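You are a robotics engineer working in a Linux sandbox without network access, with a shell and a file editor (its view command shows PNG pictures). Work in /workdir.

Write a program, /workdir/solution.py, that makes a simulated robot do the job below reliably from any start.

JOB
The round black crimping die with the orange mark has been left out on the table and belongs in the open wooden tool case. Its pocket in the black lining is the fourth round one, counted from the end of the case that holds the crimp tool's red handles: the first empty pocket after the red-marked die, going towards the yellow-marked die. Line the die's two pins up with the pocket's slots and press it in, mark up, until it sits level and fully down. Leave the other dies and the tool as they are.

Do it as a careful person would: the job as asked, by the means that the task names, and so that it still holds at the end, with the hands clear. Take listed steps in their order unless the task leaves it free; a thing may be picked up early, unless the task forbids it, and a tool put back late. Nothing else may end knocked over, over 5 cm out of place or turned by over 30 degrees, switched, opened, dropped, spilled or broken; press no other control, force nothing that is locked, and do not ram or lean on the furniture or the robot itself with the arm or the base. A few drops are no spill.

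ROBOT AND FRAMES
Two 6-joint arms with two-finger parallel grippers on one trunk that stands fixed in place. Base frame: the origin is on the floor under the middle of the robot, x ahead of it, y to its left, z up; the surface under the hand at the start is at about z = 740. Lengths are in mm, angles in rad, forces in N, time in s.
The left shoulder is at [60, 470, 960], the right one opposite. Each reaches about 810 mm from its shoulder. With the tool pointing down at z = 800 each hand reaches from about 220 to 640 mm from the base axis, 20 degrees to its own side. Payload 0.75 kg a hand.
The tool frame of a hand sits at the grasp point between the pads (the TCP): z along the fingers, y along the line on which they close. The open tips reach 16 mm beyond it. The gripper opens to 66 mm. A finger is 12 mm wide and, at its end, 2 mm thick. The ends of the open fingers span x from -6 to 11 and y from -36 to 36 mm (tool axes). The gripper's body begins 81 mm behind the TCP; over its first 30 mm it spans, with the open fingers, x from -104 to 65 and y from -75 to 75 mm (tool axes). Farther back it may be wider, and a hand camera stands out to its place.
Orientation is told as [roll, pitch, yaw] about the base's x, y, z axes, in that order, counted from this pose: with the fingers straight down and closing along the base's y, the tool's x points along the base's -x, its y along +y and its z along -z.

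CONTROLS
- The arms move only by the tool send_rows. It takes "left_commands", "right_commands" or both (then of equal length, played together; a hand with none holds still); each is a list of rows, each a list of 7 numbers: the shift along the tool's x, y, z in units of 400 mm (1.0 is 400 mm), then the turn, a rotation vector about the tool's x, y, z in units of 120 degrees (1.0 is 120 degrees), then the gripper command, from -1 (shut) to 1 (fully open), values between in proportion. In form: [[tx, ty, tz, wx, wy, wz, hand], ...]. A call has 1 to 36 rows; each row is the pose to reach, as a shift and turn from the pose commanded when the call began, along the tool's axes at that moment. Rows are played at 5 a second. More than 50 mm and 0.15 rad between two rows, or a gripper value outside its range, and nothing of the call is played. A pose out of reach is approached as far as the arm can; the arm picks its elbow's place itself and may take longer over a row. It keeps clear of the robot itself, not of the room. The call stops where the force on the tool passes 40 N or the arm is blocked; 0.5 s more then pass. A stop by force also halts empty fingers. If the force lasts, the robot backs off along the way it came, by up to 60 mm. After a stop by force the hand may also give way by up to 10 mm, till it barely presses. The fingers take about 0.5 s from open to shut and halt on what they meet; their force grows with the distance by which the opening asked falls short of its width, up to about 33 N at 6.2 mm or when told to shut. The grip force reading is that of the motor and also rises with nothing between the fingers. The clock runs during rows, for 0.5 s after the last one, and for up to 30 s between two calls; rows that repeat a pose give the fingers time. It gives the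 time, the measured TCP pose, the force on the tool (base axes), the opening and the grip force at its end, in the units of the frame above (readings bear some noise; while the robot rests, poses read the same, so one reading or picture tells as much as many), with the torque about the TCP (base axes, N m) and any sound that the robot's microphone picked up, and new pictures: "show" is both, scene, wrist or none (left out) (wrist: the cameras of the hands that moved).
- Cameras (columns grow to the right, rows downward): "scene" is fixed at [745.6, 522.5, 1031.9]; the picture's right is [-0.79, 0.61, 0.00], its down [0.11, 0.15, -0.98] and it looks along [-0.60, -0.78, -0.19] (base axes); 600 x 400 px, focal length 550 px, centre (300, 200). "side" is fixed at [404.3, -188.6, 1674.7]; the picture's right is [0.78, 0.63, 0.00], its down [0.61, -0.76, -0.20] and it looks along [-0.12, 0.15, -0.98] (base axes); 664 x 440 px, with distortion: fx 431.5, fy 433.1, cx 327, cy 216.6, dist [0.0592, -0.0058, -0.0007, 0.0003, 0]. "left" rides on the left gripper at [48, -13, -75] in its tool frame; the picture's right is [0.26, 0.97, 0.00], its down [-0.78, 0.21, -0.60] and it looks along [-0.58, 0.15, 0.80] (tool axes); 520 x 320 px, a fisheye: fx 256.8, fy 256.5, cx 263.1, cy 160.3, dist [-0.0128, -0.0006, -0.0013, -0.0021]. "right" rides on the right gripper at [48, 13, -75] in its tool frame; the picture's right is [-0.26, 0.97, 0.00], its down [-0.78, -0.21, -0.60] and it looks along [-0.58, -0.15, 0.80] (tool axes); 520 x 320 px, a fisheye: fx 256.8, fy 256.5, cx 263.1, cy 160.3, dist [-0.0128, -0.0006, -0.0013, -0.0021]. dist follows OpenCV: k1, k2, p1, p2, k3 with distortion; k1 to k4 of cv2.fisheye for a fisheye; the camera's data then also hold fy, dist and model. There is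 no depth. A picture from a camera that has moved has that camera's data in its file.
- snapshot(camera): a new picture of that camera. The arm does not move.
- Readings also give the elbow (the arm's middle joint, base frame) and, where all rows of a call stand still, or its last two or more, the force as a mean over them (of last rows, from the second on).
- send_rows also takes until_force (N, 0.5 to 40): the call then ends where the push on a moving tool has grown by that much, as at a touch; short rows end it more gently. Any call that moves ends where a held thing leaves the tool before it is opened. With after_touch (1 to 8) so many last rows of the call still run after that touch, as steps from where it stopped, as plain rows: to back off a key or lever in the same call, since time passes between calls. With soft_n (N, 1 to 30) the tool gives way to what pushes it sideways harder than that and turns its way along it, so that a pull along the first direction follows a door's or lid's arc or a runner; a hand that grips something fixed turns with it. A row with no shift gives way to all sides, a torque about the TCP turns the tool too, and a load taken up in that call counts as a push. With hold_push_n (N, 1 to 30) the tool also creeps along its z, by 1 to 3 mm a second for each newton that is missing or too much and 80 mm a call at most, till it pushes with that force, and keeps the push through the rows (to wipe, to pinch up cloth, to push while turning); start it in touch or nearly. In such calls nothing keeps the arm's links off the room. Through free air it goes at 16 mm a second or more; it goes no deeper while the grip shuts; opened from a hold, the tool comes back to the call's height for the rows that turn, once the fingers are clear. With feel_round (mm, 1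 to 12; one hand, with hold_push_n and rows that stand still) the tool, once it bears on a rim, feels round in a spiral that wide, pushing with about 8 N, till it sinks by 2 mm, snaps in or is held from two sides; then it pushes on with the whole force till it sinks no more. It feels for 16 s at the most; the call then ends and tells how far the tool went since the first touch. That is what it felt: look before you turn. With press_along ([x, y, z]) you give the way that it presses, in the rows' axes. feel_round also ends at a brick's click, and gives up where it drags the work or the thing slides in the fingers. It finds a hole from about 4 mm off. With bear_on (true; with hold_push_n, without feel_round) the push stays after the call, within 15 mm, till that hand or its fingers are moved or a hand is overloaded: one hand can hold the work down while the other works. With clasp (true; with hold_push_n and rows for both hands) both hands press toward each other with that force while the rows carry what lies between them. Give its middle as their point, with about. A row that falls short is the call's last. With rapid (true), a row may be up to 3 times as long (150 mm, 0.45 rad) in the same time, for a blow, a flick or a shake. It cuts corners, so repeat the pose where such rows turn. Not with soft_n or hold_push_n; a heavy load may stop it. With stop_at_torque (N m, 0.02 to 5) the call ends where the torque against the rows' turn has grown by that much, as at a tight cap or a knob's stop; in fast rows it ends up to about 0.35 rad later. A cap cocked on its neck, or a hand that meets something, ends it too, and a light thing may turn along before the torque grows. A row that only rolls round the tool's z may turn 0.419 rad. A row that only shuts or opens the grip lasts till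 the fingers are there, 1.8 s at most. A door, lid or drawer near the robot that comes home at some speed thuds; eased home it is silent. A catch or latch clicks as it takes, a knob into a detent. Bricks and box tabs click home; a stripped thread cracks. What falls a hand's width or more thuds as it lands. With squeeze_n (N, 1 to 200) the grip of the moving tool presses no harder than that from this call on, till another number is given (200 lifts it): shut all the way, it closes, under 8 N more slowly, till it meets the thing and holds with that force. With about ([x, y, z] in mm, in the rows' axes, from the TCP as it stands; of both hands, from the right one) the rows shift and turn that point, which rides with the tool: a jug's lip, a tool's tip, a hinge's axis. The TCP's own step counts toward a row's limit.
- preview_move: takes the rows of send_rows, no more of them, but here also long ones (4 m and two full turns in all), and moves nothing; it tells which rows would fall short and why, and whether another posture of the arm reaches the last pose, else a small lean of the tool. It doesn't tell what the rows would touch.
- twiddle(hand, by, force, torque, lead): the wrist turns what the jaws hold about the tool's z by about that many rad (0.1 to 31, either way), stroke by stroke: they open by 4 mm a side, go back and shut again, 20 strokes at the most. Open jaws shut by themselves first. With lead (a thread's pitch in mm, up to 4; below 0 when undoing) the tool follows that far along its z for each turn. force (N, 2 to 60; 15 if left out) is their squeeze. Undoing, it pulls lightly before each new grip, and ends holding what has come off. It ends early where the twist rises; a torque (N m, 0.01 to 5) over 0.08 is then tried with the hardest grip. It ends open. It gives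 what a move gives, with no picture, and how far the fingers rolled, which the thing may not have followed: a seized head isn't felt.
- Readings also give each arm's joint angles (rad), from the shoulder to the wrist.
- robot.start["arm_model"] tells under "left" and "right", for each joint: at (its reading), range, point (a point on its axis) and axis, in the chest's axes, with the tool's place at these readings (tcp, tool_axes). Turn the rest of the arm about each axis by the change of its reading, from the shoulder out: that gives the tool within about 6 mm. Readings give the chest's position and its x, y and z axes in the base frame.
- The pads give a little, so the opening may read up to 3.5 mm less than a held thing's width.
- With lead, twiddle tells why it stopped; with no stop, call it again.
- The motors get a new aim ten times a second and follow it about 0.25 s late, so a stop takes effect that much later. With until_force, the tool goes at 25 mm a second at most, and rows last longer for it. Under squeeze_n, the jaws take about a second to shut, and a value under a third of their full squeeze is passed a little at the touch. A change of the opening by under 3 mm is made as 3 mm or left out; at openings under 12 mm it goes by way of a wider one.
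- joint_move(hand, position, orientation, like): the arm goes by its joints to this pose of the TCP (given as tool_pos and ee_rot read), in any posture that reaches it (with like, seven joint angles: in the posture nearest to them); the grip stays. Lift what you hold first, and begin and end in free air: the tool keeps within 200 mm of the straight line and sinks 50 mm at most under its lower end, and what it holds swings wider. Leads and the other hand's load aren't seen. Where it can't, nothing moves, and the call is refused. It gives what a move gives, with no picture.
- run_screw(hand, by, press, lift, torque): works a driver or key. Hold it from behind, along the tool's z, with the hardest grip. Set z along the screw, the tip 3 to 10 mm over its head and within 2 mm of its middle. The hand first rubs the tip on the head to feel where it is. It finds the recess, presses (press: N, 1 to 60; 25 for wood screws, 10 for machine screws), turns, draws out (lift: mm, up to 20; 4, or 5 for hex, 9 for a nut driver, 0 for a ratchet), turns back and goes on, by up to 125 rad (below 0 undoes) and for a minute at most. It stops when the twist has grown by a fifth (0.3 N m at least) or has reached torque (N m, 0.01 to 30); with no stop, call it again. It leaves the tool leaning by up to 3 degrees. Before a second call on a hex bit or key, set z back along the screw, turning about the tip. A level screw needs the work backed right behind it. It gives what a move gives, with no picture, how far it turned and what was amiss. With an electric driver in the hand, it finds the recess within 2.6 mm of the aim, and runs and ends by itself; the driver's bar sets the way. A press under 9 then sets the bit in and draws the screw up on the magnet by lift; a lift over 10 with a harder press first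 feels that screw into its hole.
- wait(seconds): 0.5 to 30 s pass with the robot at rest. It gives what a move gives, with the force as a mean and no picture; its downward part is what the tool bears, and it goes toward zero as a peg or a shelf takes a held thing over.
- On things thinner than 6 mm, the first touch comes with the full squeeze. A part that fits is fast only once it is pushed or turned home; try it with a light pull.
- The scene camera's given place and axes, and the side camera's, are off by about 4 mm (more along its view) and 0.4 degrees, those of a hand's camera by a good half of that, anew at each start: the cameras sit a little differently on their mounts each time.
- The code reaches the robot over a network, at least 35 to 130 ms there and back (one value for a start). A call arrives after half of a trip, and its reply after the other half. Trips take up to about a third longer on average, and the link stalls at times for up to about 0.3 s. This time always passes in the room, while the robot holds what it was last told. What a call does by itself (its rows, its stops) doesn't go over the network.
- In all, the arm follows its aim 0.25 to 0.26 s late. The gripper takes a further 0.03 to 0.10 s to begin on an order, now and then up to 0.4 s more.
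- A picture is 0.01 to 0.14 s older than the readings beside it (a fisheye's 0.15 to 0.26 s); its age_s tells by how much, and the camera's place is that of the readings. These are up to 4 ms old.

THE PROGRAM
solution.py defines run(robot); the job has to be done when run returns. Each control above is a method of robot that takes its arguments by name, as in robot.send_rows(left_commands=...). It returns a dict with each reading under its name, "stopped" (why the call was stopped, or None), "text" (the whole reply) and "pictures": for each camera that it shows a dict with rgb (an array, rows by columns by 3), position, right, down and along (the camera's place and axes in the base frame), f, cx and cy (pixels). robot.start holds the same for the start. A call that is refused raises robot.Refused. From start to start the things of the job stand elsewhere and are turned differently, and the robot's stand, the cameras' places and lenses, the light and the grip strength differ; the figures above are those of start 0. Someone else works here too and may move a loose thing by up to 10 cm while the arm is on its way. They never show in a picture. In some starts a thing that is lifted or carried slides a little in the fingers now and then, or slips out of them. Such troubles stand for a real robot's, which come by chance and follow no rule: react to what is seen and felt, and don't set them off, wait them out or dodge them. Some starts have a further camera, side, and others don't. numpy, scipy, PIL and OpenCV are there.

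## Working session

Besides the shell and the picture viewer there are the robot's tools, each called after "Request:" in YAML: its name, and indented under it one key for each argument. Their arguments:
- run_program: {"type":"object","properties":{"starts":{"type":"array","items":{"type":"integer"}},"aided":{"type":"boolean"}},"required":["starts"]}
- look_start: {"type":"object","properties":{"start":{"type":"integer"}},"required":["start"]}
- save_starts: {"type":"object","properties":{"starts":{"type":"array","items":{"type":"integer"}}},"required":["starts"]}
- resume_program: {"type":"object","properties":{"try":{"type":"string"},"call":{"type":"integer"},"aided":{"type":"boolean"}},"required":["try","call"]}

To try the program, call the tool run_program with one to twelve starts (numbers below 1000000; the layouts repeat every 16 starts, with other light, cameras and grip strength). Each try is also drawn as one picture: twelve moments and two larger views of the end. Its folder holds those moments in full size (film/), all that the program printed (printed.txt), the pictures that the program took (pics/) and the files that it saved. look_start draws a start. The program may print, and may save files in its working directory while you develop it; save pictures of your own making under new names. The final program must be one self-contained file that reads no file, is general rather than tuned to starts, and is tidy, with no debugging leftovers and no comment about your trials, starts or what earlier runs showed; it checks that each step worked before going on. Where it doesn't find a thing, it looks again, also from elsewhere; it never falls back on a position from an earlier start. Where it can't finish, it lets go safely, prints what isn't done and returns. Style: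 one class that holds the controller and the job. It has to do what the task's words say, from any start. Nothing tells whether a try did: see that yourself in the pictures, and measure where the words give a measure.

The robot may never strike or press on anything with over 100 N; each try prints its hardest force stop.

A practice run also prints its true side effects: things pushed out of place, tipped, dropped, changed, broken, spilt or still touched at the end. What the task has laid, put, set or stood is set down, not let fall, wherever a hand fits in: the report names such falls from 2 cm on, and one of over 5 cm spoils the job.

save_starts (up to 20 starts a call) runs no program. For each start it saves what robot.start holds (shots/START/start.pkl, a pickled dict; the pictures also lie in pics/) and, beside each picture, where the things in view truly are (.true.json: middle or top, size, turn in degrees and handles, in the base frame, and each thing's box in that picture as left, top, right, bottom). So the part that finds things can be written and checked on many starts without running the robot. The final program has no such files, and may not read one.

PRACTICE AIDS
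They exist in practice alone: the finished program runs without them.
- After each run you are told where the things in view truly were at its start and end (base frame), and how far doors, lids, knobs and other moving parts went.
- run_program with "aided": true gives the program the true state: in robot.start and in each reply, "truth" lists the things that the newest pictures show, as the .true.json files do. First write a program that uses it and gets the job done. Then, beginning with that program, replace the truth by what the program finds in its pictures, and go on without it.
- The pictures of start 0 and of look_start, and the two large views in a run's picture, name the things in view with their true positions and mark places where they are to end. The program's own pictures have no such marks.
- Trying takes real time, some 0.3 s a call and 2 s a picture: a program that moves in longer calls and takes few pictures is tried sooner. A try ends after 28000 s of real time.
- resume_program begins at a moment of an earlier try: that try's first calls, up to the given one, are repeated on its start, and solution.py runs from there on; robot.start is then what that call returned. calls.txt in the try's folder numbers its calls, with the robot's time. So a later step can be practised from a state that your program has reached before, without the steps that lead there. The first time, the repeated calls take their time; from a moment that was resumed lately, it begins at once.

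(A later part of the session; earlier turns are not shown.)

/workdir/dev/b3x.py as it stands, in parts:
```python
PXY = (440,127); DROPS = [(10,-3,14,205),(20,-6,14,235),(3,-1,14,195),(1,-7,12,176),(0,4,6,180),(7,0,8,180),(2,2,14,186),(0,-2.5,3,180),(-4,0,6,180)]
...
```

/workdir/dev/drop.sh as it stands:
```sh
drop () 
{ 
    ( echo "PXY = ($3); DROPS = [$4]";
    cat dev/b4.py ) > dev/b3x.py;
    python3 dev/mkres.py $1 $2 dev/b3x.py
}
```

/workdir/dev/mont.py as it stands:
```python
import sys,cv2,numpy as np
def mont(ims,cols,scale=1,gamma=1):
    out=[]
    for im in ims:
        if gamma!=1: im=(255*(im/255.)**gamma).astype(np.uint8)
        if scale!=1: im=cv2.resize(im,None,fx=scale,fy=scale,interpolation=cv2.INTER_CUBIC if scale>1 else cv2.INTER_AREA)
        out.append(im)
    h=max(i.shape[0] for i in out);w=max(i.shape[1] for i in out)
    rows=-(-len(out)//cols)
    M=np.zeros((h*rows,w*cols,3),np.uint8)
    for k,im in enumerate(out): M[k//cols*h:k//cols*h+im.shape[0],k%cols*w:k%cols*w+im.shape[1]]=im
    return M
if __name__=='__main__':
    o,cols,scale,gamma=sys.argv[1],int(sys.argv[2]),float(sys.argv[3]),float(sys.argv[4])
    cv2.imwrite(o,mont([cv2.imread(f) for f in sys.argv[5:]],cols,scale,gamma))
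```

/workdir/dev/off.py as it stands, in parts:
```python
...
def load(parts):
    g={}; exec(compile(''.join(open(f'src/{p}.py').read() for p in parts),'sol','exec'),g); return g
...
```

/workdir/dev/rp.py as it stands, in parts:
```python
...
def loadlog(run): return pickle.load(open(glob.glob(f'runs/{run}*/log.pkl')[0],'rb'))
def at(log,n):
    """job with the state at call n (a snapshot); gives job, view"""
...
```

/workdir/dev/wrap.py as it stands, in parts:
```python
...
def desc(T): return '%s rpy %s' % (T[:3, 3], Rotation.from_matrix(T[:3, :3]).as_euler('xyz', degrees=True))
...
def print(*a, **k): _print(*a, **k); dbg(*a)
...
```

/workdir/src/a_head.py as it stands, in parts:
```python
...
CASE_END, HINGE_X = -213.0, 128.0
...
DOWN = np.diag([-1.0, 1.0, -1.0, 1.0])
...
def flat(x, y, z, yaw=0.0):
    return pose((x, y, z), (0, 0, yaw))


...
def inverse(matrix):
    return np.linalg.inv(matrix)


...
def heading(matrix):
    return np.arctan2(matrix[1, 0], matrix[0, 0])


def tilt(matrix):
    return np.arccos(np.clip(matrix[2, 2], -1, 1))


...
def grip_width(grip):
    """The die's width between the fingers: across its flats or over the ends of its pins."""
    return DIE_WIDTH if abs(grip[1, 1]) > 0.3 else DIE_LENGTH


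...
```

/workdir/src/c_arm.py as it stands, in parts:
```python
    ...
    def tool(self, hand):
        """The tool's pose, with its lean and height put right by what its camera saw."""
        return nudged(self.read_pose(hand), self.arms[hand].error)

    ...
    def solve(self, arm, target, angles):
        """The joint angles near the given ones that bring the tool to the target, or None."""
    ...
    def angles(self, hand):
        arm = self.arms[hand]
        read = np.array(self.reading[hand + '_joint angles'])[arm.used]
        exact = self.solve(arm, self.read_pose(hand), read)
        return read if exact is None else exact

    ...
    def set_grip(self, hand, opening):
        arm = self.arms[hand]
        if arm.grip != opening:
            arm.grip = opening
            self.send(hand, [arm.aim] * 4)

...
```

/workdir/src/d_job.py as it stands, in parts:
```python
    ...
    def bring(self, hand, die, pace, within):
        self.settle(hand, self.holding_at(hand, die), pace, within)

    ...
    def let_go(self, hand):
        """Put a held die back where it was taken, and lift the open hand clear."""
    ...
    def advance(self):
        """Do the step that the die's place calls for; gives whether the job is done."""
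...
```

```bash
cd /workdir && cut -c1-170 runs/016_start29/debug.txt | grep -v "^[0-9]*   top" | head -150
```

```text
   TRUE 1 [552.0, -218.0, 746.0] -76.0 0 [740.0, 752.0]
6 case left [390.9 130.7 762. ] rpy [ 0.  0. -1.] share 0.90 n 505 score 0.91 err [-1.7 -0.6] 1.0 tip [-20.7 -37.9 188.8]
10 mount [ 42.1 -13.9 -73.2] [ 49.7  14.  -80.9] {'right', 'left'}
12 case right [386.5 135.8 762. ] rpy [ 0.   0.  -0.1] share 0.98 n 304 score 0.87 err [-0.8  2.7] -0.9 tip [  21.  -115.1   63.8]
14 found [ 552.6 -219.   732.9] rpy [   1.6   -1.2 -165.8] 0.9095616 0.9230769230769231
14 DIE [ 167.  -354.5  -22. ] rpy [   0.     0.  -165.7]
14 PLAN right side 180 lean 12.0 yaws [14.3 80. ] [ 29. -97.   0.] rpy [   0.    0. -100.]
   TRUE 15 [585.0, -182.0, 746.0] -87.0 0 [740.0, 752.0]
   TRUE 16 [600.0, -166.0, 746.0] -89.0 0 [740.0, 752.0]
17 die None
Starting the step again: the die is not seen where it was.
25 found [ 600.6 -166.5  733.7] rpy [   1.    -1.6 -179.2] 0.91652256 0.8803418803418803
25 DIE [ 214.9 -301.8  -22. ] rpy [   0.     0.  -179.1]
25 PLAN right side 270 lean 27.0 yaws [90.9 -0. ] [  29. -110.    0.] rpy [ 0.  0. 90.]
27 die ('[ 599.5 -159.3  740. ] rpy [   0.     0.  -179.2]', 'share 0.83 n 133 score 0.89', 'err', array([2.4, 0.3]), 4.6, 'tip', array([-1.8, 19.7, 66.4]))
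30 die ('[ 598.  -160.2  740. ] rpy [   0.     0.  -179.9]', 'share 0.74 n 149 score 0.88', 'err', array([2.7, 0.8]), 4.0, 'tip', array([-2.2, -0.9, 19.4]))
33 die ('[ 597.7 -160.4  740. ] rpy [   0.     0.  -179.3]', 'share 0.69 n 143 score 0.85', 'err', array([2.7, 1.1]), 3.2, 'tip', array([0.5, 0.2, 5.1]))
   TRUE 34 [598.0, -166.0, 746.0] -89.0 0 [740.0, 752.0]
34 opening 53.2
34 held [ 4.4  1.6 21. ] rpy [-153.1    0.    90. ]
   TRUE 35 [597.0, -167.0, 759.0] -88.0 1 [752.0, 765.0]
   TRUE 36 [599.0, -166.0, 762.0] -88.0 1 [756.0, 768.0]
   TRUE 37 [423.0, -155.0, 766.0] 178.0 5 [757.0, 774.0]
   TRUE 38 [421.0, -157.0, 761.0] 178.0 5 [753.0, 770.0]
   TRUE 39 [420.0, -154.0, 788.0] 179.0 5 [780.0, 797.0]
   TRUE 40 [419.0, 9.0, 779.0] 179.0 6 [770.0, 788.0]
   TRUE 41 [420.0, 10.0, 783.0] 179.0 6 [774.0, 792.0]
42 case right [380.9 138.3 762. ] rpy [0.  0.  1.4] share 0.95 n 273 score 0.78 err [-1.8  2. ] -4.4 tip [  31.3 -117.    18.9]
42 held die [  31.5 -116.8   13.5] rpy [ 0.4  5.2 88.7] in hand [ 4.6  0.7 20.7] rpy [-153.5   -0.2   89.9]
   TRUE 43 [418.0, 18.0, 778.0] -180.0 1 [771.0, 784.0]
   TRUE 44 [419.0, 17.0, 779.0] -180.0 1 [773.0, 786.0]
   TRUE 45 [419.0, 16.0, 779.0] -180.0 1 [773.0, 785.0]
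46 case right [380.  138.7 762. ] rpy [0.  0.  1.5] share 0.95 n 265 score 0.79 err [-1.9  1.7] -4.3 tip [  30.4 -110.7   15.1]
46 held die [  31.3 -110.1    9.3] rpy [-0.8  0.2 89.9] in hand [ 4.2  0.5 21.3] rpy [-154.    -0.4   89.7]
   TRUE 47 [417.0, 16.0, 771.0] -180.0 0 [765.0, 777.0]
48 case right [379.1 139.1 762. ] rpy [0.  0.  1.6] share 0.93 n 236 score 0.78 err [-2.   1.7] -3.2 tip [  28.7 -111.3    8.1]
48 held die [  29.3 -110.7    2.4] rpy [-0.   0.2 89.8] in hand [ 4.4  0.5 21.1] rpy [-153.6   -0.5   89.7]
   TRUE 49 [418.0, 16.0, 769.0] -180.0 0 [763.0, 775.0]
50 case right [379.5 139.2 762. ] rpy [0.  0.  1.5] share 0.90 n 219 score 0.77 err [-1.9  1.6] -4.1 tip [  29.5 -111.2    5.2]
50 held die [  30.1 -110.6   -0.6] rpy [ 0.  -0.2 89.8] in hand [ 4.4  0.5 21.1] rpy [-153.4   -0.5   89.7]
   TRUE 51 [418.0, 16.0, 768.0] -180.0 0 [762.0, 774.0]
58 case left [395.3 132.6 762. ] rpy [ 0.   0.  -1.1] share 0.88 n 386 score 0.88 err [-1.6 -0.8] 0.8 tip [  24.8 -113.6   57.5]
60 case left [396.  133.2 762. ] rpy [ 0.   0.  -1.1] share 0.90 n 333 score 0.87 err [-1.8 -0.8] 1.4 tip [  27.9 -133.2   44.1]
62 case left [394.2 133.2 762. ] rpy [ 0.   0.  -1.1] share 0.84 n 351 score 0.86 err [-1.6 -1.2] 0.2 tip [ 26.7 -72.7  38.1]
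62 DIE [  28.1 -110.5    0. ] rpy [ 0.   0.  90.8]
62 PLAN left side None lean 4.0 yaws [-89.2  -0. ] [0. 0. 0.] rpy [  0.   0. 180.]
66 case left [394.9 132.  762. ] rpy [ 0.   0.  -1.1] share 0.87 n 128 score 0.90 err [-2.1 -0.7] 0.8 tip [  28.3 -107.3   65.3]
69 case left [395.4 133.  762. ] rpy [ 0.   0.  -1.2] share 0.79 n 106 score 0.88 err [-1.9 -0.9] 0.8 tip [  29.7 -111.4   23.8]
71 case left [395.8 133.  762. ] rpy [ 0.   0.  -1.3] share 0.82 n 109 score 0.87 err [-1.9 -1. ] 0.6 tip [  28.5 -110.7    7.2]
72 opening 28.6
72 held [ 2.6 -0.  20.3] rpy [-180.     3.9   -0. ]
   TRUE 73 [417.0, 19.0, 776.0] -180.0 1 [770.0, 783.0]
   TRUE 74 [416.0, 19.0, 777.0] -179.0 1 [770.0, 783.0]
   TRUE 75 [419.0, 16.0, 783.0] -179.0 0 [777.0, 789.0]
   TRUE 76 [423.0, 115.0, 786.0] -179.0 0 [780.0, 792.0]
   TRUE 77 [423.0, 118.0, 783.0] -179.0 0 [777.0, 789.0]
   TRUE 78 [396.0, 127.0, 782.0] -90.0 1 [776.0, 789.0]
79 case left [392.4 132.7 762. ] rpy [ 0.  0. -1.] share 0.83 n 230 score 0.88 err [-1.7 -1.2] 0.4 tip [ 4.9 -0.5 19.6]
79 held die [ 6.  -0.1 12.6] rpy [  0.2   1.  179.7] in hand [ 1.8  0.3 22.7] rpy [-179.9    3.3   -0.3]
   TRUE 80 [390.0, 126.0, 773.0] -89.0 0 [767.0, 779.0]
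81 case left [392.8 132.6 762. ] rpy [ 0.   0.  -1.1] share 0.73 n 152 score 0.88 err [-1.8 -1.3] 0.2 tip [-1.  -1.   9.8]
81 held die [-0.7 -0.8  3.7] rpy [  -0.1   -1.1 -179.6] in hand [ 2.5  0.2 21.8] rpy [-180.     4.6   -0.6]
   TRUE 82 [390.0, 125.0, 774.0] -90.0 1 [767.0, 780.0]
   TRUE 83 [390.0, 126.0, 773.0] -90.0 1 [767.0, 780.0]
   TRUE 84 [389.0, 128.0, 772.0] -90.0 1 [765.0, 778.0]
   TRUE 85 [389.0, 128.0, 771.0] -90.0 1 [765.0, 778.0]
85 case left [392.8 132.4 762. ] rpy [ 0.  0. -1.] share 0.80 n 158 score 0.88 err [-1.8 -1.3] 0.4 tip [-2.   1.   8.6]
85 held die [-1.1  1.3  1.8] rpy [  0.3   0.4 179.9] in hand [ 2.   0.2 22.5] rpy [-179.7    3.9   -0.6]
   TRUE 86 [387.0, 130.0, 770.0] -90.0 1 [764.0, 777.0]
   TRUE 87 [388.0, 129.0, 770.0] -90.0 1 [763.0, 776.0]
   TRUE 88 [390.0, 128.0, 772.0] -90.0 0 [766.0, 778.0]
89 case left [392.6 131.9 762. ] rpy [ 0.  0. -1.] share 0.77 n 162 score 0.88 err [-1.7 -1.3] 0.3 tip [-0.5  1.2  8.8]
89 held die [-0.1  1.4  2.9] rpy [  -0.4   -0.1 -179.8] in hand [ 2.4  0.1 21.6] rpy [-179.8    3.9   -0.6]
   TRUE 90 [392.0, 126.0, 773.0] -90.0 0 [766.0, 779.0]
   TRUE 92 [392.0, 125.0, 773.0] -90.0 1 [766.0, 779.0]
   TRUE 93 [392.0, 125.0, 773.0] -90.0 1 [767.0, 779.0]
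93 case left [392.7 132.4 762. ] rpy [ 0.  0. -1.] share 0.83 n 183 score 0.88 err [-1.7 -1.3] 0.4 tip [ 1.1 -1.5  9.9]
93 held die [ 1.5 -1.3  3.9] rpy [   0.4    0.1 -179.9] in hand [ 2.5  0.1 21.6] rpy [-179.7    4.1   -0.5]
   TRUE 94 [392.0, 124.0, 768.0] -90.0 1 [761.0, 774.0]
95 case left [392.9 132.4 762. ] rpy [ 0.   0.  -1.1] share 0.76 n 155 score 0.87 err [-1.8 -1.2] 0.5 tip [ 1.1 -2.3  4.9]
95 held die [ 1.9 -2.1 -2.1] rpy [   0.6   -0.2 -179.8] in hand [ 2.2  0.3 22.7] rpy [-179.7    4.5   -0.9]
   TRUE 96 [392.0, 124.0, 768.0] -91.0 1 [761.0, 774.0]
97 case left [393.  132.5 762. ] rpy [ 0.  0. -1.] share 0.74 n 153 score 0.86 err [-1.9 -1.2] 0.5 tip [ 1.5 -2.5  4.5]
97 held die [ 2.5 -2.2 -2.3] rpy [  0.6   0.8 179.4] in hand [ 2.   0.4 22.6] rpy [-179.6    4.2   -0.5]
   TRUE 98 [392.0, 124.0, 768.0] -90.0 1 [761.0, 774.0]
99 case left [392.9 132.4 762. ] rpy [ 0.  0. -1.] share 0.74 n 152 score 0.87 err [-1.8 -1.2] 0.5 tip [ 1.4 -2.4  4.7]
99 held die [ 2.2 -2.1 -2.2] rpy [  0.4  -0.1 179.7] in hand [ 2.2  0.3 22.6] rpy [-179.7    5.1   -0.3]
101 case left [393.  132.5 762. ] rpy [ 0.   0.  -0.9] share 0.74 n 154 score 0.86 err [-1.8 -1.2] 0.5 tip [ 1.7 -2.8  4.4]
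101 held die [ 2.3 -2.5 -2. ] rpy [  0.4   0.1 179.6] in hand [ 2.4  0.3 22.1] rpy [-179.7    5.1   -0.2]
103 case left [393.2 132.7 762. ] rpy [ 0.  0. -1.] share 0.79 n 162 score 0.86 err [-1.8 -1.3] 0.3 tip [ 1.8 -3.2  4.3]
103 held die [ 2.4 -2.9 -2.2] rpy [  0.7  -0.2 179.7] in hand [ 2.4  0.3 22.2] rpy [-179.5    5.7   -0.1]
   TRUE 104 [392.0, 125.0, 774.0] -90.0 1 [767.0, 780.0]
   TRUE 105 [391.0, 126.0, 773.0] -90.0 1 [767.0, 780.0]
   TRUE 106 [391.0, 126.0, 774.0] -90.0 1 [767.0, 780.0]
107 case left [392.9 132.3 762. ] rpy [ 0.  0. -1.] share 0.76 n 169 score 0.88 err [-1.7 -1.3] 0.7 tip [ 0.4 -1.1 10.3]
107 held die [ 1.1 -0.8  3.9] rpy [   0.4    0.6 -179.8] in hand [ 2.3  0.3 22.1] rpy [-179.4    5.2   -0.4]
   TRUE 108 [389.0, 128.0, 772.0] -90.0 0 [766.0, 779.0]
   TRUE 109 [389.0, 128.0, 770.0] -90.0 0 [764.0, 777.0]
   TRUE 110 [390.0, 127.0, 772.0] -90.0 0 [766.0, 778.0]
111 case left [392.8 132.3 762. ] rpy [ 0.   0.  -0.9] share 0.76 n 159 score 0.88 err [-1.7 -1.3] 0.4 tip [-0.6  0.4  8.4]
111 held die [-0.8  0.7  2.6] rpy [  -0.4   -2.3 -179.9] in hand [ 3.1  0.2 21.5] rpy [-179.6    7.3   -0.5]
   TRUE 112 [390.0, 124.0, 774.0] -90.0 2 [766.0, 781.0]
   TRUE 113 [390.0, 125.0, 773.0] -90.0 2 [766.0, 781.0]
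   TRUE 114 [390.0, 128.0, 772.0] -90.0 2 [764.0, 779.0]
115 case left [393.1 132.7 762. ] rpy [ 0.   0.  -0.9] share 0.79 n 176 score 0.88 err [-1.9 -1.1] 0.5 tip [-0.3  0.7  8.2]
115 held die [-0.3  0.9  2.9] rpy [   0.2    0.9 -179.5] in hand [ 3.1  0.2 21. ] rpy [-179.7    6.4   -0.7]
   TRUE 116 [389.0, 128.0, 765.0] -90.0 1 [759.0, 772.0]
117 case left [393.  132.5 762. ] rpy [ 0.   0.  -0.9] share 0.79 n 137 score 0.87 err [-1.9 -1.4] 0.5 tip [-1.3  1.4  2.3]
117 held die [-1.   1.8 -3.7] rpy [  -0.4    0.1 -179.9] in hand [ 2.8  0.3 21.7] rpy [-179.9    6.2   -0.4]
   TRUE 118 [390.0, 128.0, 757.0] -90.0 0 [751.0, 763.0]
123 case left [392.3 131.6 762. ] rpy [ 0.   0.  -1.1] share 0.82 n 266 score 0.93 err [-1.6 -1.2] 0.3 tip [-0.8  3.3 59.2]
125 case left [393.2 131.8 762. ] rpy [ 0.   0.  -1.1] share 0.86 n 272 score 0.92 err [-1.6 -1.2] 0.3 tip [ -7.2 -21.   38.4]
127 case left [390.9 132.  762. ] rpy [ 0.   0.  -1.1] share 0.89 n 248 score 0.90 err [-1.5 -1.3] 0.6 tip [-2.4 36.8 42.8]
127 DIE [ -1.1   1.  -11.8] rpy [  1.6  -2.9 179.1]
133 case left [392.2 132.  762. ] rpy [ 0.   0.  -1.1] share 0.81 n 206 score 0.90 err [-1.7 -1.5] 0.5 tip [-1.9  1.9 10.8]
135 case left [392.3 132.2 762. ] rpy [ 0.   0.  -1.1] share 0.74 n 172 score 0.89 err [-1.5 -1.4] -0.2 tip [-1.6  1.7  3.5]
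137 pressed [-3.8, 5.0, 19.5] [-8.41, 9.35, 19.39]
138 case left [392.7 132.3 762. ] rpy [ 0.   0.  -1.1] share 0.80 n 179 score 0.88 err [-1.7 -1.3] -0.1 tip [ 0.  -0.1  0.7]
143 case left [392.4 131.8 762. ] rpy [ 0.   0.  -1.2] share 0.84 n 298 score 0.93 err [-1.6 -1.2] 0.6 tip [-1.4  3.1 59.4]
145 case left [394.2 130.8 762. ] rpy [ 0.   0.  -1.2] share 0.86 n 272 score 0.91 err [-1.3 -0.9] 0.2 tip [ -8.  -18.5  38.3]
147 case left [391.1 131.8 762. ] rpy [ 0.   0.  -1.2] share 0.88 n 245 score 0.90 err [-1.5 -1.4] 0.8 tip [-1.9 36.  44.1]
147 DIE [ -1.3   0.9 -12.1] rpy [  1.2  -3.9 179.6]
The die sits level and fully down in its pocket.
```

View /workdir/runs/016_start23/film.png

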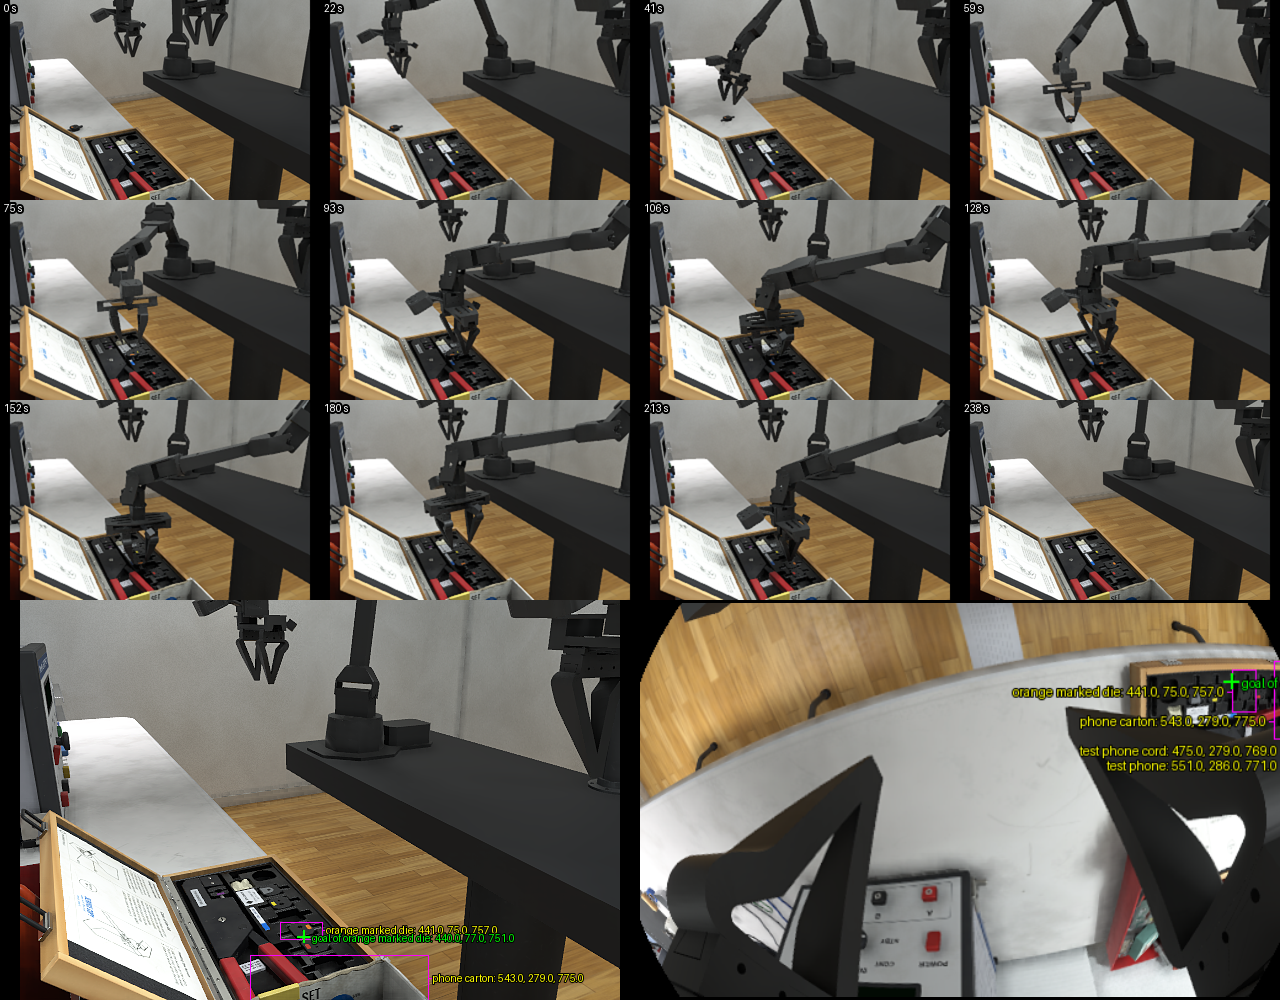

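```bash
cd /workdir && cat dev/tr2.py; python3 dev/tr2.py 016_start29 79 117
```

```text
exec(open('dev/rp.py').read())
np.set_printoptions(precision=1)
log=loadlog(sys.argv[1]); lo=int(sys.argv[2]); hi=int(sys.argv[3]) if len(sys.argv)>3 else 999
prev={}
I=lambda v:' '.join('%4d'%round(1000*x) for x in v)
for n,(name,rep,st) in enumerate(log):
    if n<lo-6 or n>hi or name!='send_rows': continue
    j,_=at(log,n); h='left' if 'left_commands' in st['kw'] else 'right'
    a=j.arms[h]; nx=log[n+1][2] if n+1<len(log) else st
    q=j.angles(h); qc=j.solve(a,nx['aim'][h],q)
    if h in prev and n>=lo: print('%3d'%n,h[0],'%2d'%len(st['kw'][h+'_commands']),'dcmd',I(qc-prev[h][1]),'| dq',I(q-prev[h][0]),'| lead',I(qc-q),'| sag',I(st['sag'][h]),'F',np.array(rep[h+'_ft_force']).round().astype(int))
    prev[h]=q,qc
 80 l  6 dcmd    3   59    8   14  -17    0 | dq    6   18    4    9   -7    8 | lead    0   10   13    4   -7   -1 | sag    0   -9    4    0   -2    3 F [1 0 4]
 82 l  3 dcmd    5  -51   16  -21  -23   10 | dq    2   -8   14   -5  -20    3 | lead    3  -32   14  -11  -10    6 | sag   -1  -11    6    1   -3    1 F [ 15 -15  -7]
 83 l  2 dcmd    1    1    2   -5   -2    2 | dq    1    0    3   -5    0   -2 | lead    2  -31   13  -11  -12    9 | sag    0  -11    8   -3   -5    2 F [ 15 -15  -7]
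 84 l  3 dcmd    0   44    1   -3   -2    2 | dq    0    0    7   -2   -5    2 | lead    3   13    7  -11   -8    9 | sag    0  -11    9   -6   -6    5 F [ 1 -1  5]
 86 l  2 dcmd   -1    7  -21    8   25   -5 | dq    0    2   -1    0   13   -1 | lead    2   17  -13   -3    4    4 | sag    0   -9    9   -8   -6    6 F [-14  14   3]
 87 l  3 dcmd   -1    4   -9    1    3    0 | dq    1    9  -14   -2    7    3 | lead    0   13   -9    0   -1    1 | sag    0   -6    0   -6   -3    6 F [-14  14   2]
 88 l  4 dcmd   -4  -47   -2    2   -1    0 | dq   -3   -1   -7    5    3   -2 | lead    0  -33   -4   -3   -5    3 | sag    0   -9   -3   -4   -3    6 F [ -3   2 -11]
 90 l  2 dcmd    0   -1    9    4  -10   -4 | dq    0   -1   -1    1   -6   -1 | lead    0  -33    6   -1   -8    0 | sag    0  -11   -2   -4   -3    5 F [ 12 -14  -8]
 91 l  2 dcmd    1    0    2    1   -1   -2 | dq   -1   -1    1    2   -1   -2 | lead    2  -33    7   -2   -7    0 | sag    0  -11    0   -3   -4    4 F [ 11 -12  -7]
 92 l  2 dcmd    2    0    1    0    0   -1 | dq    0   -1    2    0   -5    1 | lead    3  -31    6   -1   -2   -1 | sag    0  -11    2   -3   -4    3 F [ 15 -14  -7]
 94 l  6 dcmd    1   56    6   -8  -19    8 | dq    1   10    2   -3  -16   -2 | lead    3   15   10   -6   -5    9 | sag    0  -11    2   -3   -4    2 F [ 3 -3 10]
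 96 l  3 dcmd    4   -2    6   -9   -7    1 | dq    4   -2    6  -14  -10    7 | lead    2   14   10   -2   -2    3 | sag    0  -11    2   -3   -4    2 F [ 11 -11  10]
 98 l  3 dcmd   -1    5  -14    4   13    5 | dq    0    0   -1    1    2    8 | lead    1   20   -4    2    9    1 | sag    0  -11    2   -3   -4    2 F [-8 10  7]
100 l  3 dcmd    4   -7   23  -15  -27   16 | dq    1    1   -1   -4   -1    4 | lead    4   12   20   -9  -17   13 | sag    0  -11    2   -3   -4    2 F [ 6 -4 12]
102 l  4 dcmd    0    4   -2   -1    0    4 | dq    1   -2    3   -3   -6    7 | lead    3   17   14   -7  -11   10 | sag    0  -11    2   -3   -4    2 F [ 6 -5 13]
104 l  5 dcmd    4  -67    4  -11   21    9 | dq    2  -16    7   -8    6    8 | lead    5  -34   11  -10    5   10 | sag    0  -11    2   -3   -4    2 F [ 14 -13  -9]
105 l  2 dcmd    1   -1    2   -2    2    3 | dq    1   -1    2   -1    2    3 | lead    5  -34   11  -12    5   11 | sag    1  -12    4   -6   -2    5 F [ 13 -13  -8]
106 l  2 dcmd    1    0    1   -2    1    2 | dq    0   -1    1    0    0    0 | lead    5  -34   11  -14    7   12 | sag    2  -12    5   -8    0    7 F [ 13 -13  -8]
108 l  3 dcmd   -1   49  -16   10   12  -13 | dq    1    1    1   -7   12    2 | lead    3   14   -6    3    7   -3 | sag    3  -12    6  -10    1    9 F [-9 10  3]
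109 l  2 dcmd   -5    4   -4    5    1   -4 | dq   -2    8   -7    9    9  -10 | lead    1   10   -3   -2   -1    3 | sag    3   -9    2   -5    2    5 F [-14  14   2]
110 l  4 dcmd    0  -47   -1    1   -9    0 | dq    0   -2   -1    1   -5    1 | lead    2  -35   -3   -2   -5    2 | sag    3  -11    1   -4    0    4 F [-2  0 -8]
112 l  3 dcmd   14  -15   39  -38  -44   37 | dq   14  -16   26  -35  -41   35 | lead    1  -34   11   -4   -8    5 | sag    3  -12    1   -4   -1    4 F [ 15 -15  -8]
113 l  2 dcmd   -5    0    3    1   -2   -1 | dq    0   -2    6    0   -4    0 | lead   -4  -33    8   -4   -5    5 | sag    1  -12    4   -3   -3    4 F [ 13 -14  -8]
114 l  3 dcmd   -1   44    0    0    0    0 | dq   -4    0    7   -4   -6    6 | lead   -1   11    2    0    0   -2 | sag    0  -12    4   -3   -3    4 F [-2  2  2]
116 l  4 dcmd   -5   22  -18   12    5  -17 | dq   -4   18  -13   17   11  -18 | lead   -2   15   -4   -5   -6   -1 | sag    0  -11    4   -3   -3    4 F [-10  11   4]
```

```bash
cd /workdir && cat > dev/band.py <<'EOF'
exec(open('dev/rp.py').read())
import glob, os
I=lambda v:' '.join('%4d'%round(1000*x) if np.isfinite(x) else '   .' for x in v)
DATA={}
for run in sorted(glob.glob('runs/01[06]_start*')):
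    name=os.path.basename(run); log=loadlog(name); prev={}; rows={'left':[],'right':[]}
    j,_=at(log,1)
    for n,(nm,rep,st) in enumerate(log):
        if nm!='send_rows' or n+1>=len(log): continue
        j.reading=rep; h='left' if 'left_commands' in st['kw'] else 'right'
        a=j.arms[h]; q=j.angles(h); qc=j.solve(a,log[n+1][2]['aim'][h],q)
        if qc is None: continue
        if h in prev: rows[h].append((n,q-prev[h],qc-q,rep[h+'_tool_pos'],h in st['more']['held'],bool(rep['stopped'])))
        prev[h]=q
    DATA[name]=rows
    R=[r for r in rows['left'] if r[3][2]<830 and r[3][2]>785]
    dq=np.array([r[1] for r in R]); ld=np.array([r[2] for r in R])
    up=np.array([np.median(ld[dq[:,k]>.004,k]) for k in range(6)]); dn=np.array([np.median(ld[dq[:,k]<-.004,k]) for k in range(6)])
    print('%-12s'%name,len(R),'band',I((up-dn)/2),'| sag',I((up+dn)/2))
import pickle; pickle.dump(DATA,open('dev/band.pkl','wb'))
EOF
python3 dev/band.py 2>&1 | grep -v Warn | tail -30
```

```text
010_start10  29 band    1   23    6   -1    4    1 | sag    1  -15    4   -2   -6    1
010_start15  204 band    2   22    4    1    3    2 | sag    1  -15    4   -8   -1    6
010_start2   75 band    3   23    6    0    1    1 | sag    0  -19    8  -13   -6    6
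010_start3   24 band    3   22    4    1    5    1 | sag    0  -12    2  -10    1    3
010_start5   40 band    2   19    6    1    3    3 | sag    0  -34   19   -4   -8    1
010_start6   38 band    3   21    7    1    1    2 | sag    0  -11    5   -8   -3    2
016_start20  21 band    3   19    8    0    4    2 | sag    1  -11    5   -2   -6    0
016_start23  38 band    3   22    3    2    3    2 | sag   -1  -25    7   -5   -4    0
016_start24  21 band    3   23   10    0    5    1 | sag    1  -11    2   -9   -1    4
016_start25  25 band    4   21    5    2    3    3 | sag   -2  -13    0   -9   -2    2
016_start28  26 band    3   19    3    1    5    3 | sag    2  -36   33  -11  -19    2
016_start29  38 band    3   21    6    2    5    0 | sag    0  -12    4   -2   -3    2
```

```bash
cd /workdir && cat > dev/band2.py <<'EOF'
import pickle, numpy as np, itertools
D=pickle.load(open('dev/band.pkl','rb'))
for k in range(6):
    res=[]
    bands=[.017,.019,.021,.022,.024] if k==1 else [0,.001,.002,.003,.004,.005,.006,.007,.008]
    for b0,g,g2 in itertools.product(bands,[.1,.2,.3,.4,.5,.65,.8],[0,.1,.2]):
        E=[]
        for name,rows in D.items():
            sag=0;b=b0
            for n,dq,ld,pos,held,stop in rows['left']:
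                if abs(dq[k])<=.004 or stop: continue
                s=np.sign(dq[k]); e=ld[k]-sag-s*b
                if held and abs(dq[k])<.04 and 785<pos[2]<830: E.append(e)
                if abs(e)<.03: sag+=g*e; b+=g2*e*s
                else: sag+=g*np.clip(e,-.03,.03)
        res.append((np.mean(np.abs(E))*1000,b0,g,g2,len(E)))
    res.sort()
    print(k,[('%.1f'%r[0],)+r[1:] for r in res[:3]],'| no adapt',[('%.1f'%r[0],)+r[1:4] for r in res if r[3]==0][:2])
    cur=([.002,.022,.004,.001,.003,.001][k],[.4,.8,.5,.4,.4,.4][k],0)
    print('    current',['%.1f'%r[0] for r in res if r[1:4]==cur])
EOF
python3 dev/band2.py
```

```text
0 [('1.0', 0.001, 0.1, 0, 29), ('1.1', 0.001, 0.2, 0, 29), ('1.1', 0.001, 0.3, 0, 29)] | no adapt [('1.0', 0.001, 0.1, 0), ('1.1', 0.001, 0.2, 0)]
    current ['1.3']
1 [('3.4', 0.022, 0.3, 0, 78), ('3.5', 0.022, 0.4, 0, 78), ('3.5', 0.024, 0.3, 0, 78)] | no adapt [('3.4', 0.022, 0.3, 0), ('3.5', 0.022, 0.4, 0)]
    current ['4.1']
2 [('4.2', 0.003, 0.4, 0, 106), ('4.2', 0.003, 0.3, 0, 106), ('4.3', 0.004, 0.4, 0, 106)] | no adapt [('4.2', 0.003, 0.4, 0), ('4.2', 0.003, 0.3, 0)]
    current ['4.3']
3 [('3.0', 0, 0.2, 0, 148), ('3.0', 0, 0.3, 0, 148), ('3.0', 0.001, 0.2, 0, 148)] | no adapt [('3.0', 0, 0.2, 0), ('3.0', 0, 0.3, 0)]
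    current ['3.1']
4 [('3.6', 0.002, 0.1, 0, 168), ('3.7', 0.001, 0.1, 0, 168), ('3.8', 0.002, 0.2, 0, 168)] | no adapt [('3.6', 0.002, 0.1, 0), ('3.7', 0.001, 0.1, 0)]
    current ['4.1']
5 [('3.4', 0, 0.2, 0, 143), ('3.4', 0.001, 0.1, 0, 143), ('3.4', 0.001, 0.2, 0, 143)] | no adapt [('3.4', 0, 0.2, 0), ('3.4', 0.001, 0.1, 0)]
    current ['3.5']
```

```bash
cd /workdir && cat dev/mkres.py | head -40; grep -n "PLAN\|held \[\|STOP" runs/016_start25/debug.txt runs/016_start28/debug.txt runs/016_start23/debug.txt | cut -c1-150; grep TRUE runs/016_start25/debug.txt | head -12;  grep TRUE runs/016_start28/debug.txt | head -30
```

```text
# usage: mkres.py RUN N body.py  -> solution.py that restores the job's state after call N and runs body
exec(open('dev/rp.py').read())
import base64,zlib
log=loadlog(sys.argv[1]); n=int(sys.argv[2])
j,_=at(log,n+1); st=log[0][1]
start={k:v for k,v in st.items() if k not in('pictures','truth')}
start['pictures']={h:{k:v for k,v in st['pictures'][h].items() if k!='rgb'} for h in OTHER}
for k in range(n+1):
    if 'left_tool_pos' in log[k][1]: reading={a:b for a,b in log[k][1].items() if a not in('pictures','truth')}
grips={h:66. for h in OTHER}
for k in range(1,n+1):
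    for h in OTHER:
        if h+'_commands' in log[k][2]['kw']: grips[h]=(log[k][2]['kw'][h+'_commands'][-1][6]+1)*33
S=dict(start=start,reading=reading,case=j.case,mount=j.mount,held=j.held,die=j.die,case_colours=j.case_colours,
       arms={h:dict(aim=a.aim,sag=a.sag,error=a.error,grip=grips[h]) for h,a in j.arms.items()})
blob=base64.b64encode(zlib.compress(pickle.dumps(S))).decode()
src=''.join(open(f'src/{p}.py').read() for p in ['a_head','b_vision','c_arm','d_job'])+open('dev/wrap.py').read()
src=src.replace('''        job = DieJob(spy); spy.job = job
        job.do()''','''        import base64, zlib
        S = pickle.loads(zlib.decompress(base64.b64decode(BLOB)))
        spy.start = S['start']; spy.log = [('start', S['start'], None)]; job = DieJob(spy); spy.job = job
        for k in ('reading', 'case', 'mount', 'held', 'die', 'case_colours'): setattr(job, k, S[k])
        for h in OTHER: vars(job.arms[h]).update(S['arms'][h])
        job.case_known = True; job.calibrated = {'left', 'right'}; job.taken_at = job.tool('left')
        body(job, spy)''')
open('solution.py','w').write(src+'\nBLOB = %r\n'%blob+open(sys.argv[3]).read())
runs/016_start25/debug.txt:7:15 PLAN right side 0 lean 27.0 yaws [-104.5   60. ] [ 29. -75.   0.] rpy [ 0.  0. 60.]
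runs/016_start25/debug.txt:13:24 held [ 4.9 -0.  19. ] rpy [ 180.  -27. -180.]
runs/016_start25/debug.txt:40:48 PLAN left side None lean 8.0 yaws [-119.9   -0. ] [0. 0. 0.] rpy [  0.   0. 180.]
runs/016_start25/debug.txt:50:62 held [ 3.4  0.  20.6] rpy [180.    7.9   0. ]
runs/016_start28/debug.txt:7:16 PLAN right side 0 lean 24.0 yaws [59.4 80. ] [ 29. -55.   0.] rpy [ 0.  0. 80.]
runs/016_start28/debug.txt:14:26 PLAN right side 180 lean 0.0 yaws [-127.7  -69.6] [ 29.  -97.    3.4] rpy [-10.5  -4.6 110.4]
runs/016_start28/debug.txt:20:36 held [ 2.3 -0.  19.1] rpy [-180.    -0.2    0. ]
runs/016_start28/debug.txt:22:   STOP 38 stopped in row 8 (right hand): the held thing left the tool; the commanded pose is now the measured one | 
runs/016_start28/debug.txt:27:44 PLAN right side 0 lean 15.0 yaws [ 67.2 101.4] [ 29.  -75.    1.7] rpy [ -4.7  -3.3 100.1]
runs/016_start28/debug.txt:33:52 held [ 5.  -0.  18.4] rpy [ 180.   -15.3 -180. ]
runs/016_start28/debug.txt:34:   STOP 53 stopped in row 6 (right hand): the held thing left the tool; the commanded pose is now the measured one | 
runs/016_start28/debug.txt:39:59 PLAN right side 270 lean 18.0 yaws [-22.4  30. ] [ 29. -75.   0.] rpy [  0.   0. 120.]
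runs/016_start28/debug.txt:45:67 held [ 3.9  1.6 19.5] rpy [-162.1    0.    90. ]
runs/016_start28/debug.txt:69:89 PLAN left side None lean 12.0 yaws [-60.  -0.] [0. 0. 0.] rpy [  0.   0. 180.]
runs/016_start28/debug.txt:78:98 held [ 4.2 -0.  19.6] rpy [-180.    12.2   -0. ]
runs/016_start28/debug.txt:80:   STOP 100 stopped in row 6 (left hand): the held thing left the tool; the commanded pose is now the measured one | 
runs/016_start28/debug.txt:89:111 PLAN left side None lean 6.0 yaws [-62.9  -0. ] [0. 0. 0.] rpy [  0.   0. 180.]
runs/016_start28/debug.txt:97:121 held [ 1.9  0.  21. ] rpy [180.    6.1   0. ]
runs/016_start23/debug.txt:7:14 PLAN right side 0 lean 21.0 yaws [18.4 80. ] [ 29. -55.   0.] rpy [ 0.  0. 80.]
runs/016_start23/debug.txt:14:24 PLAN right side 0 lean 21.0 yaws [18.3 80. ] [ 29. -55.   0.] rpy [ 0.  0. 80.]
runs/016_start23/debug.txt:20:34 held [ 3.7 -0.  18.6] rpy [ 180.   -21.3 -180. ]
runs/016_start23/debug.txt:50:61 PLAN left side None lean 14.0 yaws [-100.4   -0. ] [0. 0. 0.] rpy [  0.   0. 180.]
runs/016_start23/debug.txt:58:71 held [ 3.4  0.  21.5] rpy [180.  14.   0.]
runs/016_start23/debug.txt:61:   STOP 74 stopped in row 1 (left hand): the held thing left the tool; the commanded pose is now the measured one | 
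runs/016_start23/debug.txt:69:86 PLAN left side None lean 0.0 yaws [-101.   -0.] [0. 0. 0.] rpy [  0.   0. 180.]
runs/016_start23/debug.txt:80:99 held [ 3.2 -0.  23.3] rpy [-180.     0.2    0. ]
runs/016_start23/debug.txt:82:   STOP 101 stopped in row 6 (left hand): the held thing left the tool; the commanded pose is now the measured one | 
runs/016_start23/debug.txt:91:111 PLAN left side None lean 0.0 yaws [-82.5  -0. ] [0. 0. 0.] rpy [  0.   0. 180.]
runs/016_start23/debug.txt:100:120 held [ 2.8  0.  19.9] rpy [180.    0.3  -0. ]
   TRUE 1 [536.0, -300.0, 746.0] -14.0 0 [740.0, 752.0]
   TRUE 24 [536.0, -301.0, 746.0] -14.0 0 [740.0, 752.0]
   TRUE 25 [536.0, -301.0, 762.0] -15.0 0 [755.0, 768.0]
   TRUE 26 [483.0, -203.0, 768.0] 93.0 6 [758.0, 777.0]
   TRUE 27 [449.0, -151.0, 764.0] 148.0 7 [755.0, 772.0]
   TRUE 28 [450.0, -150.0, 790.0] 149.0 7 [781.0, 798.0]
   TRUE 29 [472.0, 49.0, 781.0] 150.0 6 [773.0, 789.0]
   TRUE 30 [473.0, 50.0, 785.0] 150.0 7 [777.0, 793.0]
   TRUE 32 [469.0, 52.0, 782.0] 150.0 1 [776.0, 789.0]
   TRUE 33 [467.0, 51.0, 776.0] 150.0 1 [770.0, 783.0]
   TRUE 34 [467.0, 51.0, 776.0] 150.0 1 [769.0, 782.0]
   TRUE 35 [465.0, 49.0, 769.0] 150.0 1 [762.0, 775.0]
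   TRUE 1 [485.0, -271.0, 746.0] 149.0 0 [740.0, 752.0]
   TRUE 17 [454.0, -304.0, 746.0] 146.0 0 [740.0, 752.0]
   TRUE 18 [437.0, -322.0, 746.0] 142.0 0 [740.0, 752.0]
   TRUE 36 [436.0, -322.0, 746.0] 142.0 0 [740.0, 752.0]
   TRUE 37 [435.0, -323.0, 765.0] 142.0 1 [759.0, 771.0]
   TRUE 38 [448.0, -279.0, 746.0] 157.0 0 [740.0, 752.0]
   TRUE 52 [448.0, -278.0, 746.0] 157.0 0 [740.0, 752.0]
   TRUE 53 [450.0, -279.0, 746.0] 157.0 0 [740.0, 752.0]
   TRUE 67 [451.0, -279.0, 746.0] 157.0 0 [740.0, 752.0]
   TRUE 68 [452.0, -280.0, 767.0] 157.0 1 [760.0, 773.0]
   TRUE 69 [480.0, -205.0, 760.0] -151.0 1 [753.0, 766.0]
   TRUE 70 [482.0, -202.0, 764.0] -151.0 2 [757.0, 771.0]
   TRUE 71 [482.0, -202.0, 789.0] -151.0 2 [782.0, 796.0]
   TRUE 72 [469.0, 0.0, 787.0] -150.0 3 [779.0, 794.0]
   TRUE 74 [470.0, 2.0, 778.0] -150.0 1 [771.0, 784.0]
   TRUE 76 [468.0, 0.0, 770.0] -150.0 1 [764.0, 777.0]
   TRUE 78 [468.0, 0.0, 768.0] -150.0 2 [762.0, 775.0]
   TRUE 98 [469.0, -1.0, 768.0] -150.0 2 [762.0, 775.0]
   TRUE 99 [470.0, -2.0, 786.0] -150.0 1 [779.0, 792.0]
   TRUE 100 [466.0, 35.0, 768.0] -153.0 0 [762.0, 774.0]
   TRUE 122 [467.0, 36.0, 779.0] -153.0 0 [773.0, 785.0]
   TRUE 123 [468.0, 68.0, 784.0] -153.0 0 [777.0, 790.0]
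   TRUE 124 [440.0, 78.0, 781.0] -91.0 4 [772.0, 789.0]
   TRUE 126 [439.0, 77.0, 772.0] -90.0 0 [766.0, 778.0]
   TRUE 127 [439.0, 78.0, 770.0] -90.0 0 [764.0, 776.0]
   TRUE 128 [439.0, 77.0, 774.0] -90.0 0 [768.0, 780.0]
   TRUE 130 [439.0, 76.0, 766.0] -90.0 0 [760.0, 772.0]
   TRUE 132 [439.0, 76.0, 757.0] -90.0 0 [751.0, 763.0]
   TRUE 149 [440.0, 76.0, 757.0] -90.0 0 [751.0, 763.0]
```

```bash
cd /workdir && cat > dev/b5.py <<'EOF'
# drop tests with the right hand
class Next(Exception): pass
def truth(job):
    for cam in ('right', 'left', 'scene'):
        t = {t['name']: t for t in job.robot.snapshot(camera=cam)['truth']}.get('orange marked die')
        if t: return (np.array(t['centre']) - [*PXY, 762], t['yaw'], t['tilt'])
def body(job, spy):
    def stop(*a): raise Next
    job.insert = stop
    down = job.set_down
    job.set_down = lambda hand, spot: stop() if hand == 'right' and spot[1, 3] > CASE_END else down(hand, spot)
    plan = job.plan
    def plan2():
        m = plan(); print('   plan', desc(job.die), m.hand, m.side, np.degrees(tilt(m.grip @ DOWN)).round()); return m
    job.plan = plan2
    for x, y, z, yaw in DROPS:
        try:
            now = inverse(job.case['right']) @ job.tool('right') @ job.held['right']
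            yaw = np.degrees(heading(now)) if yaw is None else yaw
            job.bring('right', flat(x, y, z, np.radians(yaw)), 12, 4)
            job.set_grip('right', grip_width(inverse(job.held.pop('right'))) + 12); job.die = flat(x, y, z, np.radians(yaw))
        except Trouble as e: print(e)
        print('DROP', (x, y, z, round(yaw)), 'landed', truth(job), 'call', spy.n)
        job.let_go('right')
        for k in range(6):
            try:
                if job.advance(): print('   seated', truth(job)); return
            except Next: job.failures.clear(); break
            except (Trouble, job.robot.Refused) as e:
                print('   trouble', e); job.let_go('left'); job.let_go('right')
        else:
            print('   GAVE UP', truth(job)); return
        if 'right' not in job.held: print('   in the left hand'); return
EOF
cat >> dev/drop.sh <<'EOF'

dropr () { ( echo "PXY = ($3); DROPS = [$4]"; cat dev/b5.py ) > dev/b3x.py; python3 dev/mkres.py $1 $2 dev/b3x.py; }
EOF
. dev/drop.sh; dropr 016_start25 28 "440,127" "(29,-232,22,None),(29,-218,22,None),(29,-205,22,None),(29,-190,22,None),(29,-165,22,None),(29,-140,22,None)"
```

```text
(no output)
```

Request:
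resume_program:
  try: "016_start25"
  call: 28
  aided: true

```text
start 25: the program ran to its end; ended at 589 s after 295 calls; force stops 0; side effects: none; picture: runs/017_start25/film.png
truly, at the start (base frame, mm): orange marked die middle [536.0, -300.0, 746.0], turned -14.0 degrees; fourth die pocket top [440.0, 127.0, 751.0], turned -90.0 degrees; test set power switch middle [681.0, -416.0, 889.0], turned to -14.0 degrees (shut -14.0, open 14.0); yellow marked die middle [440.0, 52.0, 757.0], turned -90.0 degrees; locator die middle [432.0, 13.0, 757.0], turned -90.0 degrees; red marked die middle [441.0, 163.0, 757.0], turned -90.0 degrees; mode dial middle [662.0, -535.0, 890.0], turned to -100.0 degrees (shut -100.0, open 50.0); crimp tool case middle [477.0, 95.0, 755.0], turned -90.0 degrees; spare screw packet middle [467.0, -22.0, 757.0], turned -90.0 degrees; small hex key middle [443.0, -52.0, 752.0], turned -90.0 degrees; crimp tool handle middle [489.0, 183.0, 759.0], turned to -0.0 degrees (shut 0.0, open 13.0); crimp ram middle [505.0, -4.0, 758.0], slid to -0.0 (shut 0.0, open 4.0); crimp tool middle [522.0, 95.0, 759.0], turned -90.0 degrees; crimp gauge middle [516.0, 160.0, 753.0], turned -84.0 degrees; instruction sheet middle [636.0, 84.0, 824.0], its own corners [[692.0, -58.0, 876.0], [691.0, 226.0, 876.0], [580.0, 226.0, 772.0], [580.0, -58.0, 773.0]], 76% lying open; test phone cord middle [475.0, 329.0, 769.0]
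truly, at the end (base frame, mm): orange marked die middle [466.0, -95.0, 766.0], turned -180.0 degrees; fourth die pocket top [440.0, 127.0, 751.0], turned -90.0 degrees; test phone cord middle [475.0, 329.0, 769.0]; green tie wire middle [455.0, 471.0, 758.0]; red jumper wire middle [481.0, 311.0, 745.0]; carton lid middle [541.0, 402.0, 775.0], turned to 238.7 degrees (shut 0.0, open 240.0); gun lever middle [454.0, 523.0, 753.0], turned to -0.0 degrees (shut 0.0, open 20.0); phone carton middle [543.0, 329.0, 775.0], turned -90.0 degrees; termination gun middle [472.0, 527.0, 753.0], turned -90.0 degrees; test phone middle [551.0, 336.0, 771.0], turned -90.0 degrees; outer fold of the carton lid middle [539.0, 434.0, 741.0], turned to 0.7 degrees (shut -58.0, open 150.0); wire hook middle [479.0, 563.0, 751.0], turned -56.0 degrees; hash key middle [610.0, 325.0, 803.0], slid to -0.0 (shut 0.0, open 2.0); red marked die middle [441.0, 163.0, 757.0], turned -90.0 degrees; crimp tool handle middle [489.0, 183.0, 759.0], turned to -0.0 degrees (shut 0.0, open 13.0); nine key middle [621.0, 325.0, 803.0], slid to -0.0 (shut 0.0, open 2.0)
truly, parts that move: test set power switch turns from -14 (shut) to 14 (open) degrees: -14 at the start, -14 to -14 on the way, -14 at the end; mode dial turns from -100 (shut) to 50 (open) degrees: -100 at the start, -100 to -100 on the way, -100 at the end; crimp tool handle turns from 0 (shut) to 13 (open) degrees: -0 at the start, -0 to -0 on the way, -0 at the end; crimp ram slides from 0 (shut) to 4 (open) mm: -0 at the start, -0 to -0 on the way, -0 at the end; case lid turns from 0 (shut) to 137 (open) degrees: 137 at the start, 137 to 137 on the way, 137 at the end; carton lid turns from 0 (shut) to 240 (open) degrees: 238.7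 at the start, 238.7 to 238.7 on the way, 238.7 at the end; gun lever turns from 0 (shut) to 20 (open) degrees: -0 at the start, -0 to -0 on the way, -0 at the end; outer fold of the carton lid turns from -58 (shut) to 150 (open) degrees: 0.7 at the start, 0.7 to 0.7 on the way, 0.7 at the end
DROP (29, -232, 22, 60) landed (array([  18., -230.,  -16.]), 68.0, 0) call 3
   plan [  32.2 -235.8  -22. ] rpy [  0.    0.  -23.6] right 300 0.0
   plan [  44.5 -338.5  -22. ] rpy [ 0.   0.  60.8] right 0 21.0
DROP (29, -218, 22, 90) landed (array([  26., -222.,    4.]), -180.0, 61) call 51
   plan [  68.7 -219.4  -22. ] rpy [ 0.   0.  77.6] right 270 21.0
   trouble the die is not seen where it was
   trouble the die is not to be seen
   trouble the die is not to be seen
   trouble the die is not to be seen
   trouble the die is not to be seen
   trouble the die is not to be seen
   GAVE UP (array([  26., -222.,    4.]), -180.0, 61)
```

```bash
cd /workdir && . dev/drop.sh; dropr 016_start25 28 "440,127" "(29,-206,22,None),(29,-192,22,None),(29,-178,22,None),(29,-160,22,None),(29,-140,22,None)"
```

```text
(no output)
```

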